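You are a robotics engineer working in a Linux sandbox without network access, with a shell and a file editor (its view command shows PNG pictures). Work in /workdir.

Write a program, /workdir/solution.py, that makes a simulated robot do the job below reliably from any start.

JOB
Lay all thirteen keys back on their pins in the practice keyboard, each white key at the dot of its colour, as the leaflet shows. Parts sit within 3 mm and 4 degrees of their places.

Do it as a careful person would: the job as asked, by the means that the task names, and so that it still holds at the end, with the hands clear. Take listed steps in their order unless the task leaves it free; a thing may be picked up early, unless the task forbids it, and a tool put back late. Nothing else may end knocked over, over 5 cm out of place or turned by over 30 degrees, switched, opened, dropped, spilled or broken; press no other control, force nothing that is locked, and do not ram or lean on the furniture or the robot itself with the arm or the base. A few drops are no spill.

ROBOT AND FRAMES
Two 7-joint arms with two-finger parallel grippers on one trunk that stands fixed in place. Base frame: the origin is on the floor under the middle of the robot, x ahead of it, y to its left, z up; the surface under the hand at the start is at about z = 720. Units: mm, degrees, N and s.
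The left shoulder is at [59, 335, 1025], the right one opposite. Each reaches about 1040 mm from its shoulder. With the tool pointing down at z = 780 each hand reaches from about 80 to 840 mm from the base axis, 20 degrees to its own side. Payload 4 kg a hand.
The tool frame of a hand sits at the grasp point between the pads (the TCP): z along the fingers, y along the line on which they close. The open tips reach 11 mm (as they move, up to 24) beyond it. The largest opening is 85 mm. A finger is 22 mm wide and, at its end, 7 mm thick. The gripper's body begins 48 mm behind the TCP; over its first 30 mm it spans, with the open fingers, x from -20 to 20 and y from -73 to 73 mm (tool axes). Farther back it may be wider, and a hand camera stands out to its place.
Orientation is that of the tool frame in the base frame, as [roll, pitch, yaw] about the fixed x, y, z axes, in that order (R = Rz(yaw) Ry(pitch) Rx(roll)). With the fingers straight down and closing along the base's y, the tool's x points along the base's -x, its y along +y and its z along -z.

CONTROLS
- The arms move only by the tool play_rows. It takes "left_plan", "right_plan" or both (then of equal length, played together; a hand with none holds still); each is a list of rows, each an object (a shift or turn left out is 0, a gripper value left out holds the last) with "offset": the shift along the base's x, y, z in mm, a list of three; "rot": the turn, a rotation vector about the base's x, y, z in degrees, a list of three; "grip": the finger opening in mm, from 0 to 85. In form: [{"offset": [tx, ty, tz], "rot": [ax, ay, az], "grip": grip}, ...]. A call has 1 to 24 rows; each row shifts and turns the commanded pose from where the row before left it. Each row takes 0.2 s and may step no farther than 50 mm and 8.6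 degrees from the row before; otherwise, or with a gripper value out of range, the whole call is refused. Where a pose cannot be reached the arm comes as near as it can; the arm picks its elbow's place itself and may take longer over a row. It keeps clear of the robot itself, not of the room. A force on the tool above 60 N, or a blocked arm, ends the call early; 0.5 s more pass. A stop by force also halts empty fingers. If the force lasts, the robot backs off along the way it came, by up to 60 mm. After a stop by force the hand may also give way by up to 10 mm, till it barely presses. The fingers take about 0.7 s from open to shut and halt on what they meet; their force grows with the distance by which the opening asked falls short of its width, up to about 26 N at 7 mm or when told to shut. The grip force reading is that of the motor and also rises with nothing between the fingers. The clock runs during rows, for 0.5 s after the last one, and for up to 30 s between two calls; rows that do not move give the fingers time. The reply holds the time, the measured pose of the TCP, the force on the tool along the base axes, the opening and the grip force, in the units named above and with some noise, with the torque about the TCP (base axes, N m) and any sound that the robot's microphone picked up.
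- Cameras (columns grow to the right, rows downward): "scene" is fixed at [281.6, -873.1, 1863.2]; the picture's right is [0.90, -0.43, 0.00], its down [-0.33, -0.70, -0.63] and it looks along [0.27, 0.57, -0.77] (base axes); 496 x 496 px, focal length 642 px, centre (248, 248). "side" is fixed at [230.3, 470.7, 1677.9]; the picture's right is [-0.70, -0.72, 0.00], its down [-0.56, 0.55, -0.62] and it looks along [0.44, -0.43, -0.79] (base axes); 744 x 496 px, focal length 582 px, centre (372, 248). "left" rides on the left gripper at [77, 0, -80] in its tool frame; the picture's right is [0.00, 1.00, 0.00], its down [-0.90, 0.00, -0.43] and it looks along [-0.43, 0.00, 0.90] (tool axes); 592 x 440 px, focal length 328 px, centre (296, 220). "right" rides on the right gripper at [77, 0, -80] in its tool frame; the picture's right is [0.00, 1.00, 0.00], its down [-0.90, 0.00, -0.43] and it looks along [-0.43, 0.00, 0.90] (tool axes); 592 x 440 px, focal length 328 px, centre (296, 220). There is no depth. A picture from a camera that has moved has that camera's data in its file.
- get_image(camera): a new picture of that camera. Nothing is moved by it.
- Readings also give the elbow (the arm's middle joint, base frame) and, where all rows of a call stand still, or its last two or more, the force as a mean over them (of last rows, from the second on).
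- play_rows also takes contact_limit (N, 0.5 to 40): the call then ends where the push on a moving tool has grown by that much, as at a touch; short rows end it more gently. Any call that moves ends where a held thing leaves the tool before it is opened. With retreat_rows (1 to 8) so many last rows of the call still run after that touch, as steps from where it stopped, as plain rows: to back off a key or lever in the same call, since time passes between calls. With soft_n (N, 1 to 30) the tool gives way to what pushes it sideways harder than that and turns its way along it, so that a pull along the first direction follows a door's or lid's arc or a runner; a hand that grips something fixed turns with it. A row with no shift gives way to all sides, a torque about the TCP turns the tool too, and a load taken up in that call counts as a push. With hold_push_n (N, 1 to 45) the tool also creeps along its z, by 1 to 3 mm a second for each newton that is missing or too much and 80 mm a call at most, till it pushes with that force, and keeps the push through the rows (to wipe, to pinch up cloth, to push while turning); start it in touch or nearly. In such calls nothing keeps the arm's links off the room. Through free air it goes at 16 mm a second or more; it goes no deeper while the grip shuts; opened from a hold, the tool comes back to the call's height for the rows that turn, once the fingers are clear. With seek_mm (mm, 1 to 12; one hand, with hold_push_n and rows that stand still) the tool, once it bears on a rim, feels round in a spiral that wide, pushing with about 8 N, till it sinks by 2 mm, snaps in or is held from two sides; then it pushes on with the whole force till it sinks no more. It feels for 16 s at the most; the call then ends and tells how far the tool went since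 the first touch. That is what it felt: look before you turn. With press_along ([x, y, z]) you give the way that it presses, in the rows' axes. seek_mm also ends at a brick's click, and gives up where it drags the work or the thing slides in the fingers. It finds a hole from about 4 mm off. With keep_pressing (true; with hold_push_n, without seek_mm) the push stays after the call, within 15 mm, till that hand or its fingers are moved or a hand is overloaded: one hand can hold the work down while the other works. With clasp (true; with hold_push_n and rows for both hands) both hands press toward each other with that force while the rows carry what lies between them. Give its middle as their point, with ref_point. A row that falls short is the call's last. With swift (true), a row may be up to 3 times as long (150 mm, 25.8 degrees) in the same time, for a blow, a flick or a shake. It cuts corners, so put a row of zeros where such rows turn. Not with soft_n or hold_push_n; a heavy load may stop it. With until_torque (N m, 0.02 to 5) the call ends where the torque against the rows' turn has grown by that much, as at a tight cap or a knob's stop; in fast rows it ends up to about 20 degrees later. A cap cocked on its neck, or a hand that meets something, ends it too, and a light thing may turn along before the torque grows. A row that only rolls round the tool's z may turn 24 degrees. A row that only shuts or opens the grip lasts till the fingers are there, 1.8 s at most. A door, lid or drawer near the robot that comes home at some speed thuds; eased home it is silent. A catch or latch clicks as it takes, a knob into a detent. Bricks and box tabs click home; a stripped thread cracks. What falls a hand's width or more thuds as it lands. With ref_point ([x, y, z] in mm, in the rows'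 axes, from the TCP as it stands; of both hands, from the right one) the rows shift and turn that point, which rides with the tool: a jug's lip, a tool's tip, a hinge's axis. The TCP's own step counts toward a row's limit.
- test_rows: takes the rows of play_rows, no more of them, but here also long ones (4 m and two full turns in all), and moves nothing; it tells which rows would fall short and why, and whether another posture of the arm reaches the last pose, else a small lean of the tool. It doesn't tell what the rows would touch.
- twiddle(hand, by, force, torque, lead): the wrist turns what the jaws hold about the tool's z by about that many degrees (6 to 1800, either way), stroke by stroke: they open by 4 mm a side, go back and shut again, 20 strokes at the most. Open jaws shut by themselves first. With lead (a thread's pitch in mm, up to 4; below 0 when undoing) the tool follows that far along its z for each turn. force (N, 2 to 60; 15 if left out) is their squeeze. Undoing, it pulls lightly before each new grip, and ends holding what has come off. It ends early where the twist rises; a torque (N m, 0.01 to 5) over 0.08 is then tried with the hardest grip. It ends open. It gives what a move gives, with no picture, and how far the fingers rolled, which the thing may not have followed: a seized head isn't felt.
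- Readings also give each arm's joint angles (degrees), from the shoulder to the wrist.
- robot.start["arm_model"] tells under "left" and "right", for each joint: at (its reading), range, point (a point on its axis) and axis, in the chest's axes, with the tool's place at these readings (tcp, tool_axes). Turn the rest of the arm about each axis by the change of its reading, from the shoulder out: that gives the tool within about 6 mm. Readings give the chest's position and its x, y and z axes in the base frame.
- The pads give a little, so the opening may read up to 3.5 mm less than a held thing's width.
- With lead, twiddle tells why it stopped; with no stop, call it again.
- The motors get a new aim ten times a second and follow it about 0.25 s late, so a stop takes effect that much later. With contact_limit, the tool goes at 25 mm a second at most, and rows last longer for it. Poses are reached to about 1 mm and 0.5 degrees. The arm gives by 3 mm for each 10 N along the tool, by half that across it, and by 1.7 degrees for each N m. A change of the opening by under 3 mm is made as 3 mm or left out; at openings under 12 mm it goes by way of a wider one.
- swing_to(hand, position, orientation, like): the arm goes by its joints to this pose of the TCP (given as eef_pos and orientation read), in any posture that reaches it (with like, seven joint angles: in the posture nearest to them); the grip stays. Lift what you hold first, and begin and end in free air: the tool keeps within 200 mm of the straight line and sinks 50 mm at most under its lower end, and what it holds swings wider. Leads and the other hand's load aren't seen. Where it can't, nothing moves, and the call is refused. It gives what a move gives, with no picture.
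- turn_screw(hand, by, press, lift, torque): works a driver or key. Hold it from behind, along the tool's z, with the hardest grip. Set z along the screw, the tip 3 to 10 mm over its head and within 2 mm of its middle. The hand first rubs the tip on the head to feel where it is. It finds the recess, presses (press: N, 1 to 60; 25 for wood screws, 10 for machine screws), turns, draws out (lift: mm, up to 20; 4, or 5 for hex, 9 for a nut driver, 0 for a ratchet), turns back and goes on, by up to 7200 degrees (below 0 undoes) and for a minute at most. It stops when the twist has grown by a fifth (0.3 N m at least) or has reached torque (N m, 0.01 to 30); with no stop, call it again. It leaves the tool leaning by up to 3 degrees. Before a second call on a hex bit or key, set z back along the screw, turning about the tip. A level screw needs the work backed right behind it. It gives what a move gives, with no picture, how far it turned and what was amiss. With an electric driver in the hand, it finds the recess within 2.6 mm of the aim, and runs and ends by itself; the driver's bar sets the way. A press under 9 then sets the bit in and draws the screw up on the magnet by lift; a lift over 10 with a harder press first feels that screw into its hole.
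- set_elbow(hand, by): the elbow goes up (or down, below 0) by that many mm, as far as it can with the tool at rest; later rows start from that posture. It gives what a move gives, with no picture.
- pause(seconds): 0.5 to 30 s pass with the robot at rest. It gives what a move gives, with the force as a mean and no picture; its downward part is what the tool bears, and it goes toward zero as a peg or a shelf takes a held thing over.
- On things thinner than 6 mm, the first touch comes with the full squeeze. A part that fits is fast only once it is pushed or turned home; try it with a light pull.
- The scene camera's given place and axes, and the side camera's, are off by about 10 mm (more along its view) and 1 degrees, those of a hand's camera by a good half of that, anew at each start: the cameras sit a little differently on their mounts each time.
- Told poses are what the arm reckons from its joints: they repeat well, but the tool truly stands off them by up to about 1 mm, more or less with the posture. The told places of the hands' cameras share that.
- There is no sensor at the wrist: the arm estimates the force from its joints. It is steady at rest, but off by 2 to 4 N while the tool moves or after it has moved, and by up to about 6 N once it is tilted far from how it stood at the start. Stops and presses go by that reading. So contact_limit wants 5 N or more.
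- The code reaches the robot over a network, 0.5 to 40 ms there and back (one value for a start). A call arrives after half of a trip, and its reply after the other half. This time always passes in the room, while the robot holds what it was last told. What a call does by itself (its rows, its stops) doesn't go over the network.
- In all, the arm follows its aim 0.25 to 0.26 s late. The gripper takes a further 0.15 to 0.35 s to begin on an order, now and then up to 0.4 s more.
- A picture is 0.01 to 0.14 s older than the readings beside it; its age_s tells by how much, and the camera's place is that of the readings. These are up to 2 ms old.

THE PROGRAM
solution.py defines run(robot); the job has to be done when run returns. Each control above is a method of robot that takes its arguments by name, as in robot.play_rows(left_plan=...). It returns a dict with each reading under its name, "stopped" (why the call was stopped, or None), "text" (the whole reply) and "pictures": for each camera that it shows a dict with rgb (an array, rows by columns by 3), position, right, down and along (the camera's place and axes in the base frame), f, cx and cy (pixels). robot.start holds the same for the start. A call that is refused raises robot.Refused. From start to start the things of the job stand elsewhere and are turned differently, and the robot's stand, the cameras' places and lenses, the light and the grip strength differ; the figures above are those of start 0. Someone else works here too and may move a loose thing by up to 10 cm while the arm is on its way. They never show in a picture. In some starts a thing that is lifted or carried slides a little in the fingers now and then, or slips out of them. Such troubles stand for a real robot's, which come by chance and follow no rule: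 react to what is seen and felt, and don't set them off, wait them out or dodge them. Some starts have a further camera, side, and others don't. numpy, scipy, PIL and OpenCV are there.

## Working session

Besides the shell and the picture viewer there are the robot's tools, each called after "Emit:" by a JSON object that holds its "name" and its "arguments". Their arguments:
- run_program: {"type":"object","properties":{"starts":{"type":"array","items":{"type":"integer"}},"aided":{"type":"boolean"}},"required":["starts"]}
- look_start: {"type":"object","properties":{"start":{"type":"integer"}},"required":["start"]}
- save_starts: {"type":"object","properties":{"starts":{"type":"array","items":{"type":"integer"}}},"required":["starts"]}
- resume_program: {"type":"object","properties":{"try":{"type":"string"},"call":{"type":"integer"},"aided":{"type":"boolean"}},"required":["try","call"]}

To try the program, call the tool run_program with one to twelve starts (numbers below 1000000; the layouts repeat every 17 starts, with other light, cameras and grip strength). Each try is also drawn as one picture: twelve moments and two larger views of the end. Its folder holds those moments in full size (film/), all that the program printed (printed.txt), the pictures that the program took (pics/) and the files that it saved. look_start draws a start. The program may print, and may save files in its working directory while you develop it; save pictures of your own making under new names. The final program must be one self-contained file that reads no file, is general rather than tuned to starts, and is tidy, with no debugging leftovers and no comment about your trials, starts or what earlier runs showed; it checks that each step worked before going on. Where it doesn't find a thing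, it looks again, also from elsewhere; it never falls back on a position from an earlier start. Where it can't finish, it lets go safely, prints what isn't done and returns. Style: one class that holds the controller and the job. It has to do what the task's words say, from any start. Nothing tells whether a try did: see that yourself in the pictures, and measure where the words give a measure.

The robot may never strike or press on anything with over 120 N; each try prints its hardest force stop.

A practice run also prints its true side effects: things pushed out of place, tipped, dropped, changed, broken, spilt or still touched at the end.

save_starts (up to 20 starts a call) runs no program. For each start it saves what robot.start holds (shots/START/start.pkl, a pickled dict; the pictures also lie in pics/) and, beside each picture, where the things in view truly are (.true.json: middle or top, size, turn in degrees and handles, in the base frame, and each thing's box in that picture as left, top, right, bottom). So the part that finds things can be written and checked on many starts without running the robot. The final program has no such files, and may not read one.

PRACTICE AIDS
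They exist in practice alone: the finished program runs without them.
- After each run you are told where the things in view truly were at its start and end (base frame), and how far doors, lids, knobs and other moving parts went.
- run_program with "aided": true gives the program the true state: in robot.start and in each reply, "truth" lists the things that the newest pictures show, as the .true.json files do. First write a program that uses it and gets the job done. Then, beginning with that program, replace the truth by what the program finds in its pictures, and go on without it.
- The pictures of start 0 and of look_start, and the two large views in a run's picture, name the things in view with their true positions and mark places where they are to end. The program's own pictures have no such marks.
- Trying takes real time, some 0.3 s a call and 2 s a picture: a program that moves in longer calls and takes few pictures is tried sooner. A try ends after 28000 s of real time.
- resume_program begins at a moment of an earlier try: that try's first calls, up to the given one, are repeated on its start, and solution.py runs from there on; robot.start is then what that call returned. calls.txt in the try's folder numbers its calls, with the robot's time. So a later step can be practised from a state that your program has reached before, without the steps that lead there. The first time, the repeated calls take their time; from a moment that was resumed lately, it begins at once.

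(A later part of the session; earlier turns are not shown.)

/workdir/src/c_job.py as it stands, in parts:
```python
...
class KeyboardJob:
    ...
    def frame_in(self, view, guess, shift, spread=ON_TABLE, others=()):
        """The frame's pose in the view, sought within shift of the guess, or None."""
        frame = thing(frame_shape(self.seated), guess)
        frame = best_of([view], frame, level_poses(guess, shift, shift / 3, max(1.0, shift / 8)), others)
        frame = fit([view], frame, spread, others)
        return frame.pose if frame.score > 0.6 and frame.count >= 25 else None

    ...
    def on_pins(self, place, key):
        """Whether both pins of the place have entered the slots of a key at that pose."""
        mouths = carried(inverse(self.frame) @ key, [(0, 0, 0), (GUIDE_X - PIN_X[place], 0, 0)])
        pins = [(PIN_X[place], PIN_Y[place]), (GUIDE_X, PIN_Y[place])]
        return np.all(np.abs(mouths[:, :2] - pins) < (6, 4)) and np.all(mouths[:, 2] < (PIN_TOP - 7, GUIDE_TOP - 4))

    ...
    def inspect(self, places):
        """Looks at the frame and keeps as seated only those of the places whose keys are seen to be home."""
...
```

Emit:
{"name": "run_program", "arguments": {"starts": [59,61,63,65,51,53,55,58], "aided": true}}

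```text
start 59: the program ran to its end; ended at 1275 s after 707 calls; force stops 0; side effects: none; picture: runs/014_start59/film.png
truly, at the start (base frame, mm): keyboard frame middle [543.0, -471.0, 750.0], turned -131.0 degrees; white key middle [805.0, -178.0, 734.0], turned -133.0 degrees; black key middle [616.0, -269.0, 735.0], turned -134.0 degrees; white key middle [341.0, -700.0, 734.0], turned -133.0 degrees; black key middle [388.0, -607.0, 735.0], turned -132.0 degrees; white key middle [643.0, -352.0, 734.0], turned -131.0 degrees; white key middle [266.0, -777.0, 734.0], turned -138.0 degrees; black key middle [785.0, -59.0, 735.0], turned -131.0 degrees; white key middle [705.0, -201.0, 734.0], turned -135.0 degrees; black key middle [779.0, -209.0, 735.0], turned -132.0 degrees; white key middle [401.0, -543.0, 734.0], turned -137.0 degrees; black key middle [342.0, -776.0, 735.0], turned -132.0 degrees; white key middle [705.0, -284.0, 734.0], turned -133.0 degrees; white key middle [359.0, -636.0, 734.0], turned -133.0 degrees; keyboard leaflet middle [758.0, -676.0, 853.0], turned -142.0 degrees
truly, at the end (base frame, mm): keyboard frame middle [543.0, -471.0, 750.0], turned -131.0 degrees; white key middle [607.0, -417.0, 760.0], turned -131.0 degrees; black key middle [573.0, -493.0, 761.0], turned -132.0 degrees; white key middle [591.0, -435.0, 760.0], turned -131.0 degrees; black key middle [556.0, -513.0, 761.0], turned -132.0 degrees; white key middle [575.0, -452.0, 760.0], turned -132.0 degrees; white key middle [560.0, -470.0, 760.0], turned -132.0 degrees; black key middle [620.0, -441.0, 761.0], turned -131.0 degrees; white key middle [544.0, -488.0, 760.0], turned -132.0 degrees; black key middle [600.0, -462.0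, 761.0], turned -131.0 degrees; white key middle [529.0, -505.0, 760.0], turned -132.0 degrees; black key middle [508.0, -572.0, 765.0], turned -125.0 degrees; white key middle [513.0, -523.0, 760.0], turned -131.0 degrees; white key middle [496.0, -540.0, 777.0], turned -128.0 degrees
#83 INJECT drop of D at <24.4 30.6 82.2|0.0 0.1 -0.1> in the frame, seated 2
#85 t155 sits(view85, 2) -> False s=-0.29 n=112 [ 0.3   0.53  4.11 -0.19  0.28  0.5 ]
#87 t157 sits(view87, 2) -> False s=-0.23 n=85 [ 0.09  0.13  3.87  0.01 -0.92  0.53]
#89 t159 sits(view89, 2) -> False s=-0.13 n=111 [ 0.56 -0.14 -1.6   0.02  0.68 -1.52]
#89 t159 inspect([2]) -> False 
   fallen [91, 93, 95]: D/1<573.9 -500.5 732.6|3.9 14.0 -45.4> s=0.75 n=93 -> D/1<577.8 -495.9 741.5|27.4 10.7
Not laid on their pins: A#, high C
real 1761 s, cpu 270 s, sim 1275 s

start 61: the program ran to its end; ended at 2726 s after 1469 calls; force stops 0; side effects: none; picture: runs/014_start61/film.png
truly, at the start (base frame, mm): keyboard frame middle [693.0, 35.0, 750.0], turned -88.0 degrees; white key middle [694.0, 438.0, 734.0], turned -78.0 degrees; black key middle [729.0, 244.0, 735.0], turned -86.0 degrees; white key middle [699.0, -267.0, 734.0], turned -87.0 degrees; black key middle [663.0, -165.0, 735.0], turned -87.0 degrees; white key middle [660.0, 192.0, 734.0], turned -87.0 degrees; white key middle [799.0, -374.0, 734.0], turned -78.0 degrees; black key middle [694.0, 583.0, 735.0], turned -63.0 degrees; white key middle [672.0, 331.0, 734.0], turned -86.0 degrees; black key middle [692.0, 381.0, 735.0], turned -83.0 degrees; white key middle [732.0, -115.0, 734.0], turned -84.0 degrees; black key middle [750.0, -318.0, 735.0], turned -86.0 degrees; white key middle [645.0, 278.0,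 734.0], turned -84.0 degrees; white key middle [742.0, -209.0, 734.0], turned -87.0 degrees
truly, at the end (base frame, mm): keyboard frame middle [693.0, 35.0, 750.0], turned -88.0 degrees; white key middle [703.0, 117.0, 760.0], turned -89.0 degrees; black key middle [701.0, 198.0, 726.0], turned -100.0 degrees; white key middle [704.0, 94.0, 760.0], turned -89.0 degrees; black key middle [730.0, 39.0, 761.0], turned -88.0 degrees; white key middle [704.0, 70.0, 760.0], turned -88.0 degrees; white key middle [705.0, 47.0, 760.0], turned -89.0 degrees; black key middle [728.0, 109.0, 761.0], turned -89.0 degrees; white key middle [705.0, 23.0, 760.0], turned -89.0 degrees; black key middle [729.0, 81.0, 761.0], turned -89.0 degrees; white key middle [706.0, 0.0, 760.0], turned -88.0 degrees; black key middle [731.0, 12.0, 761.0], turned -89.0 degrees; white key middle [645.0, 278.0, 734.0], turned -84.0 degrees; white key middle [742.0, -209.0, 734.0], turned -87.0 degrees; white dinghy middle [522.0, 610.0, 728.0], turned -84.0 degrees; steel ballast middle [511.0, 704.0, 735.0], turned -84.0 degrees
#92 INJECT drop of D at <24.4 28.9 83.0|0.0 0.1 -0.0> in the frame, seated 2
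#94 t181 sits(view94, 2) -> False s=-0.19 n=111 [ 0.14 -0.11  1.7   0.02  1.54 -1.19]
#96 t182 sits(view96, 2) -> False s=-0.07 n=83 [-0.01  0.31  4.27 -0.08 -1.34  0.24]
#98 t184 sits(view98, 2) -> False s=-0.00 n=111 [ 0.21 -0.2  -1.64  0.07  1.27 -1.74]
#98 t184 inspect([2]) -> False 
   fallen [101, 103, 105]: D/1<760.0 12.4 716.4|-1.6 -8.0 -0.1> s=0.61 n=93 -> D/1<770.6 6.6 695.2|5.2 -2.2 2.
Not laid on their pins: A#, B, high C
real 3705 s, cpu 495 s, sim 2726 s

start 63: the program ran to its end; ended at 605 s after 370 calls; force stops 0; side effects: none; picture: runs/014_start63/film.png
truly, at the start (base frame, mm): keyboard frame middle [692.0, -121.0, 750.0], turned -92.0 degrees; white key middle [838.0, 293.0, 734.0], turned -97.0 degrees; black key middle [680.0, 74.0, 735.0], turned -101.0 degrees; white key middle [692.0, -418.0, 734.0], turned -90.0 degrees; black key middle [759.0, -328.0, 735.0], turned -92.0 degrees; white key middle [722.0, 19.0, 734.0], turned -93.0 degrees; white key middle [689.0, -535.0, 734.0], turned -85.0 degrees; black key middle [723.0, 389.0, 735.0], turned -78.0 degrees; white key middle [712.0, 180.0, 734.0], turned -92.0 degrees; black key middle [722.0, 231.0, 735.0], turned -84.0 degrees; white key middle [721.0, -278.0, 734.0], turned -86.0 degrees; black key middle [703.0, -477.0, 735.0], turned -98.0 degrees; white key middle [692.0, 140.0, 734.0], turned -90.0 degrees; white key middle [675.0, -365.0, 734.0], turned -90.0 degrees
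truly, at the end (base frame, mm): keyboard frame middle [692.0, -121.0, 750.0], turned -92.0 degrees; white key middle [705.0, -39.0, 760.0], turned -91.0 degrees; black key middle [729.0, -118.0, 761.0], turned -92.0 degrees; white key middle [705.0, -62.0, 760.0], turned -91.0 degrees; black key middle [729.0, -145.0, 761.0], turned -92.0 degrees; white key middle [705.0, -86.0, 760.0], turned -92.0 degrees; white key middle [704.0, -109.0, 760.0], turned -91.0 degrees; black key middle [731.0, -49.0, 761.0], turned -91.0 degrees; white key middle [703.0, -132.0, 760.0], turned -92.0 degrees; black key middle [730.0, -77.0, 761.0], turned -91.0 degrees; white key middle [703.0, -156.0, 760.0], turned -92.0 degrees; black key middle [728.0, -172.0, 761.0], turned -91.0 degrees; white key middle [702.0, -179.0, 760.0], turned -92.0 degrees; white key middle [702.0, -203.0, 760.0], turned -92.0 degrees; white dinghy middle [611.0, 470.0, 728.0], turned -92.0 degrees; steel ballast middle [614.0, 565.0, 735.0], turned -92.0 degrees
   fallen [37, 39, 41]: A/0<727.5 45.6 772.6|-1.4 -1.2 -2.6> s=0.69 n=115 -> A/3<740.9 27.6 751.4|57.6 -2.1 -1
   fallen [37, 43, 45]: A/1<772.7 15.6 729.0|-1.9 1.0 -5.7> s=0.60 n=91 -> A/1<773.5 5.8 724.4|-33.4 0.2 -3.7>
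#145 t255 relay(E/0<735.5 13.7 720.0|-0.0 0.0 -3.2> s=1.00 n=115, plan(left c=24.0 tip=[-108.    5.   15.] 180
#295 INJECT drop of B at <17.3 81.6 81.6|0.0 -0.4 0.5> in the frame, seated 11
#297 t474 sits(view297, 11) -> False s=-0.05 n=112 [ 0.06 -0.49  5.54  0.15 -0.29 -0.88]
#299 t476 sits(view299, 11) -> False s=-0.34 n=112 [-0.03 -0.52  1.88  0.2  -0.48 -0.07]
All thirteen keys sit on their pins.
real 766 s, cpu 49 s, sim 605 s

start 65: the program ran to its end; ended at 2363 s after 1397 calls; force stops 0; side effects: none; picture: runs/014_start65/film.png
truly, at the start (base frame, mm): keyboard frame middle [682.0, -99.0, 750.0], turned -87.0 degrees; white key middle [663.0, 288.0, 734.0], turned -88.0 degrees; black key middle [693.0, 97.0, 735.0], turned -85.0 degrees; white key middle [675.0, -407.0, 734.0], turned -88.0 degrees; black key middle [699.0, -312.0, 735.0], turned -92.0 degrees; white key middle [648.0, 55.0, 734.0], turned -89.0 degrees; white key middle [725.0, -505.0, 734.0], turned -85.0 degrees; black key middle [724.0, 375.0, 735.0], turned -107.0 degrees; white key middle [686.0, 210.0, 734.0], turned -89.0 degrees; black key middle [710.0, 248.0, 735.0], turned -89.0 degrees; white key middle [713.0, -260.0, 734.0], turned -88.0 degrees; black key middle [714.0, -454.0, 735.0], turned -90.0 degrees; white key middle [685.0, 146.0, 734.0], turned -91.0 degrees; white key middle [718.0, -358.0, 734.0], turned -89.0 degrees; white dinghy middle [569.0, 485.0, 728.0], turned -89.0 degrees
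truly, at the end (base frame, mm): keyboard frame middle [682.0, -99.0, 750.0], turned -87.0 degrees; white key middle [689.0, -16.0, 760.0], turned -87.0 degrees; black key middle [719.0, -93.0, 761.0], turned -87.0 degrees; white key middle [691.0, -39.0, 760.0], turned -87.0 degrees; black key middle [715.0, -163.0, 786.0], turned -84.0 degrees; white key middle [692.0, -63.0, 760.0], turned -87.0 degrees; white key middle [693.0, -86.0, 760.0], turned -87.0 degrees; black key middle [715.0, -24.0, 761.0], turned -87.0 degrees; white key middle [694.0, -109.0, 760.0], turned -87.0 degrees; black key middle [716.0, -52.0, 761.0], turned -87.0 degrees; white key middle [713.0, -260.0, 734.0], turned -88.0 degrees; black key middle [722.0, -428.0, 726.0], turned 82.0 degrees; white key middle [685.0, 146.0, 734.0], turned -91.0 degrees; white key middle [718.0, -358.0, 734.0], turned -89.0 degrees; white dinghy middle [569.0, 485.0, 728.0], turned -89.0 degrees
#181 t307 take(G/0<699.7 211.4 720.0|-0.0 -0.0 0.8> s=1.00 n=115, plan(left c=21.1 tip=[48.  0.  9.] 180.0 -35
#195 INJECT drop of G at <64.1 180.1 82.1|-0.1 -0.1 -1.1> in the frame, seated 7
#230 INJECT drop of black at <42.3 -50.7 82.1|0.0 0.2 -0.7> in the frame, seated 8
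#232 t386 sits(view232, 8) -> False s=0.19 n=75 [-0.06 -1.01  3.89  0.4  -0.66 -1.06]
#234 t388 sits(view234, 8) -> False s=-0.21 n=56 [ 0.03  0.48  3.84 -0.26  0.29 -0.32]
#236 t390 sits(view236, 8) -> False s=0.10 n=73 [-0.34 -0.76  0.43  0.27  0.3  -0.71]
Not laid on their pins: G#, A, A#, B, high C
real 3179 s, cpu 405 s, sim 2363 s

start 51: the program ran to its end; ended at 2175 s after 1335 calls; force stops 0; side effects: none; picture: runs/014_start51/film.png
truly, at the start (base frame, mm): keyboard frame middle [653.0, -43.0, 750.0], turned -96.0 degrees; white key middle [755.0, 334.0, 734.0], turned -92.0 degrees; black key middle [721.0, 146.0, 735.0], turned -94.0 degrees; white key middle [675.0, -375.0, 734.0], turned -94.0 degrees; black key middle [743.0, -276.0, 735.0], turned -95.0 degrees; white key middle [664.0, 99.0, 734.0], turned -96.0 degrees; white key middle [665.0, -467.0, 734.0], turned -104.0 degrees; black key middle [769.0, 470.0, 735.0], turned -122.0 degrees; white key middle [697.0, 256.0, 734.0], turned -94.0 degrees; black key middle [706.0, 298.0, 735.0], turned -95.0 degrees; white key middle [723.0, -224.0, 734.0], turned -96.0 degrees; black key middle [672.0, -409.0, 735.0], turned -95.0 degrees; white key middle [646.0, 200.0, 734.0], turned -90.0 degrees; white key middle [679.0, -315.0, 734.0], turned -92.0 degrees
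truly, at the end (base frame, mm): keyboard frame middle [653.0, -43.0, 750.0], turned -96.0 degrees; white key middle [673.0, 38.0, 760.0], turned -96.0 degrees; black key middle [733.0, 118.0, 726.0], turned -84.0 degrees; white key middle [670.0, 15.0, 760.0], turned -96.0 degrees; black key middle [694.0, -2.0, 761.0], turned -96.0 degrees; white key middle [668.0, -9.0, 760.0], turned -96.0 degrees; white key middle [666.0, -32.0, 760.0], turned -96.0 degrees; black key middle [687.0, -70.0, 761.0], turned -96.0 degrees; white key middle [663.0, -56.0, 760.0], turned -96.0 degrees; black key middle [696.0, 26.0, 761.0], turned -96.0 degrees; white key middle [660.0, -79.0, 760.0], turned -96.0 degrees; black key middle [689.0, -44.0, 761.0], turned -96.0 degrees; white key middle [646.0, 200.0, 734.0], turned -90.0 degrees; white key middle [679.0, -315.0, 734.0], turned -92.0 degrees; white dinghy middle [604.0, 540.0, 728.0], turned -95.0 degrees; steel ballast middle [611.0, 635.0, 735.0], turned -95.0 degrees
   fallen [40, 42, 44]: A/1<714.6 91.5 724.5|1.4 4.1 -10.6> s=0.67 n=96 -> A/1<716.4 94.6 729.0|21.0 3.1 -7.9>
   fallen [40, 46, 48]: A/3<698.0 121.9 770.5|8.4 2.6 -8.2> s=0.60 n=94 -> A/3<704.5 101.7 745.6|10.5 5.3 -7.7
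   fallen [40, 50, 52]: black/0<671.8 106.9 740.1|1.5 4.9 -1.6> s=0.55 n=79 -> black/0<672.5 96.7 720.7|6.1 10
   fallen [54, 56, 58]: A/0<709.1 286.9 760.8|2.0 -5.2 -1.2> s=0.89 n=93 -> A/0<722.0 260.4 731.7|-10.4 -7.5 1
   fallen [54, 60, 62]: A/0<733.5 354.4 746.8|-1.7 0.7 0.5> s=0.62 n=93 -> A/0<746.5 334.1 721.0|-21.8 -0.0 1.
   fallen [54, 64, 66]: black/0<771.8 333.5 708.2|4.4 -2.7 6.3> s=0.59 n=79 -> black/0<767.3 331.7 722.4|-12.9
Not laid on their pins: A#, B, high C
real 2882 s, cpu 263 s, sim 2175 s

start 53: the program ran to its end; ended at 1816 s after 1162 calls; force stops 0; side effects: none; picture: runs/014_start53/film.png
truly, at the start (base frame, mm): keyboard frame middle [490.0, 522.0, 750.0], turned -48.0 degrees; white key middle [244.0, 868.0, 734.0], turned -40.0 degrees; black key middle [371.0, 695.0, 735.0], turned -48.0 degrees; white key middle [711.0, 310.0, 734.0], turned -41.0 degrees; black key middle [659.0, 401.0, 735.0], turned -42.0 degrees; white key middle [353.0, 600.0, 734.0], turned -43.0 degrees; white key middle [793.0, 267.0, 734.0], turned -49.0 degrees; black key middle [86.0, 911.0, 735.0], turned -62.0 degrees; white key middle [247.0, 709.0, 734.0], turned -44.0 degrees; black key middle [240.0, 781.0, 735.0], turned -40.0 degrees; white key middle [571.0, 379.0, 734.0], turned -45.0 degrees; black key middle [750.0, 291.0, 735.0], turned -44.0 degrees; white key middle [295.0, 683.0, 734.0], turned -47.0 degrees; white key middle [699.0, 379.0, 734.0], turned -40.0 degrees; keyboard leaflet middle [694.0, 766.0, 853.0], turned -57.0 degrees
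truly, at the end (base frame, mm): keyboard frame middle [490.0, 522.0, 750.0], turned -48.0 degrees; white key middle [444.0, 590.0, 760.0], turned -48.0 degrees; black key middle [487.0, 579.0, 761.0], turned -48.0 degrees; white key middle [459.0, 573.0, 760.0], turned -48.0 degrees; black key middle [515.0, 548.0, 761.0], turned -48.0 degrees; white key middle [475.0, 556.0, 760.0], turned -48.0 degrees; white key middle [491.0, 538.0, 760.0], turned -48.0 degrees; black key middle [468.0, 600.0, 761.0], turned -48.0 degrees; white key middle [506.0, 521.0, 760.0], turned -48.0 degrees; black key middle [550.0, 509.0, 761.0], turned -48.0 degrees; white key middle [522.0, 504.0, 760.0], turned -48.0 degrees; black key middle [533.0, 529.0, 761.0], turned -48.0 degrees; white key middle [538.0, 486.0, 760.0], turned -48.0 degrees; white key middle [554.0, 469.0, 760.0], turned -48.0 degrees
#95 INJECT drop of black at <15.0 244.8 81.7|0.0 -0.3 4.9> in the frame, seated 3
   fallen [97, 99, 101]: black/3<315.8 722.3 734.3|-3.0 6.8 43.0> s=0.65 n=79 -> black/3<316.5 725.2 720.1|-0.
#170 INJECT drop of black at <46.5 3.9 82.3|0.0 -0.2 -0.3> in the frame, seated 6
#172 t268 sits(view172, 6) -> False s=0.08 n=74 [ 0.12 -0.3   2.22 -0.01  0.88 -1.77]
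#174 t269 sits(view174, 6) -> False s=-0.02 n=75 [ 0.12 -0.14  1.15 -0.01  0.5  -0.27]
#176 t272 sits(view176, 6) -> False s=0.08 n=54 [-0.25 -0.45  4.62  0.16 -0.98 -0.37]
All thirteen keys sit on their pins.
real 2365 s, cpu 218 s, sim 1816 s

start 55: the program ran to its end; ended at 3221 s after 1656 calls; force stops 0; side effects: none; picture: runs/014_start55/film.png
truly, at the start (base frame, mm): keyboard frame middle [492.0, -462.0, 750.0], turned -137.0 degrees; white key middle [793.0, -201.0, 734.0], turned -135.0 degrees; black key middle [644.0, -339.0, 735.0], turned -136.0 degrees; white key middle [277.0, -681.0, 734.0], turned -134.0 degrees; black key middle [363.0, -605.0, 735.0], turned -139.0 degrees; white key middle [613.0, -364.0, 734.0], turned -139.0 degrees; white key middle [237.0, -780.0, 734.0], turned -130.0 degrees; black key middle [833.0, -114.0, 735.0], turned -127.0 degrees; white key middle [727.0, -256.0, 734.0], turned -136.0 degrees; black key middle [768.0, -245.0, 735.0], turned -138.0 degrees; white key middle [365.0, -541.0, 734.0], turned -137.0 degrees; black key middle [267.0, -732.0, 735.0], turned -135.0 degrees; white key middle [651.0, -260.0, 734.0], turned -137.0 degrees; white key middle [351.0, -660.0, 734.0], turned -135.0 degrees
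truly, at the end (base frame, mm): keyboard frame middle [492.0, -462.0, 750.0], turned -137.0 degrees; white key middle [560.0, -414.0, 760.0], turned -137.0 degrees; black key middle [520.0, -487.0, 761.0], turned -138.0 degrees; white key middle [543.0, -430.0, 760.0], turned -137.0 degrees; black key middle [500.0, -505.0, 761.0], turned -138.0 degrees; white key middle [526.0, -446.0, 760.0], turned -138.0 degrees; white key middle [509.0, -462.0, 760.0], turned -137.0 degrees; black key middle [571.0, -440.0, 761.0], turned -137.0 degrees; white key middle [562.0, -413.0, 789.0], turned -136.0 degrees; black key middle [550.0, -458.0, 761.0], turned -137.0 degrees; white key middle [474.0, -494.0, 760.0], turned -138.0 degrees; black key middle [480.0, -523.0, 761.0], turned -138.0 degrees; white key middle [457.0, -510.0, 760.0], turned -138.0 degrees; white key middle [439.0, -526.0, 760.0], turned -137.0 degrees; keyboard leaflet middle [731.0, -652.0, 853.0], turned -142.0 degrees
#172 INJECT drop of G at <24.5 136.7 81.4|0.0 0.2 0.8> in the frame, seated 7
#186 INJECT drop of G at <26.2 48.2 81.9|0.1 -0.1 0.8> in the frame, seated 7
#188 t298 sits(view188, 7) -> False s=-0.09 n=110 [ 0.09 -0.88 -0.38  0.29  1.12 -1.07]
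#190 t300 sits(view190, 7) -> False s=-0.24 n=109 [ 0.27 -0.09  5.64  0.01  2.06 -0.89]
#192 t302 sits(view192, 7) -> False s=-0.06 n=112 [-0.37 -0.76  2.84  0.31 -0.88 -0.34]
#192 t302 inspect([7]) -> False 
Not laid on their pins: low C, G
real 4377 s, cpu 872 s, sim 3221 s

start 58: the program ran to its end; ended at 1889 s after 1011 calls; force stops 0; side effects: none; picture: runs/014_start58/film.png
truly, at the start (base frame, mm): keyboard frame middle [703.0, 1.0, 750.0], turned 88.0 degrees; white key middle [674.0, 398.0, 734.0], turned -84.0 degrees; black key middle [725.0, 225.0, 735.0], turned -87.0 degrees; white key middle [670.0, -296.0, 734.0], turned -83.0 degrees; black key middle [735.0, -198.0, 735.0], turned -86.0 degrees; white key middle [682.0, 154.0, 734.0], turned -87.0 degrees; white key middle [761.0, -409.0, 734.0], turned -80.0 degrees; black key middle [661.0, 455.0, 735.0], turned -92.0 degrees; white key middle [645.0, 304.0, 734.0], turned -88.0 degrees; black key middle [691.0, 352.0, 735.0], turned -92.0 degrees; white key middle [701.0, -151.0, 734.0], turned -87.0 degrees; black key middle [774.0, -349.0, 735.0], turned -86.0 degrees; white key middle [717.0, 263.0, 734.0], turned -87.0 degrees; white key middle [665.0, -239.0, 734.0], turned -88.0 degrees
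truly, at the end (base frame, mm): keyboard frame middle [703.0, 1.0, 750.0], turned 88.0 degrees; white key middle [690.0, -81.0, 760.0], turned 88.0 degrees; black key middle [666.0, 0.0, 761.0], turned 89.0 degrees; white key middle [690.0, -57.0, 760.0], turned 88.0 degrees; black key middle [666.0, -42.0, 761.0], turned 88.0 degrees; white key middle [691.0, -34.0, 760.0], turned 88.0 degrees; white key middle [691.0, -10.0, 760.0], turned 88.0 degrees; black key middle [668.0, 53.0, 761.0], turned 88.0 degrees; white key middle [692.0, 13.0, 760.0], turned 89.0 degrees; black key middle [668.0, 26.0, 761.0], turned 88.0 degrees; white key middle [693.0, 37.0, 760.0], turned 88.0 degrees; black key middle [665.0, -71.0, 761.0], turned 88.0 degrees; white key middle [693.0, 61.0, 760.0], turned 89.0 degrees; white key middle [707.0, 9.0, 793.0], turned 63.0 degrees; white dinghy middle [547.0, 585.0, 728.0], turned -87.0 degrees; steel ballast middle [542.0, 680.0, 735.0], turned -87.0 degrees
   STOP #206 stopped in row 3 (left hand): the held thing left the tool; the commanded pose is now the 
#206 INJECT drop of G at <20.2 -58.2 82.2|0.0 -0.1 20.1> in the frame, seated 7
#209 t385 sits(view209, 7) -> False s=-0.35 n=112 [-0.36 -0.41  1.49  0.14  1.63 -0.02]
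#211 t387 sits(view211, 7) -> False s=-0.21 n=112 [ 0.07  0.25  0.15 -0.07  1.19 -0.03]
#213 t389 sits(view213, 7) -> False s=-0.11 n=112 [ 0.43 -0.67  2.85  0.29 -0.19 -0.65]
#213 t389 inspect([7]) -> False 
Not laid on their pins: E, G, A#, high C
real 2435 s, cpu 322 s, sim 1889 s
```

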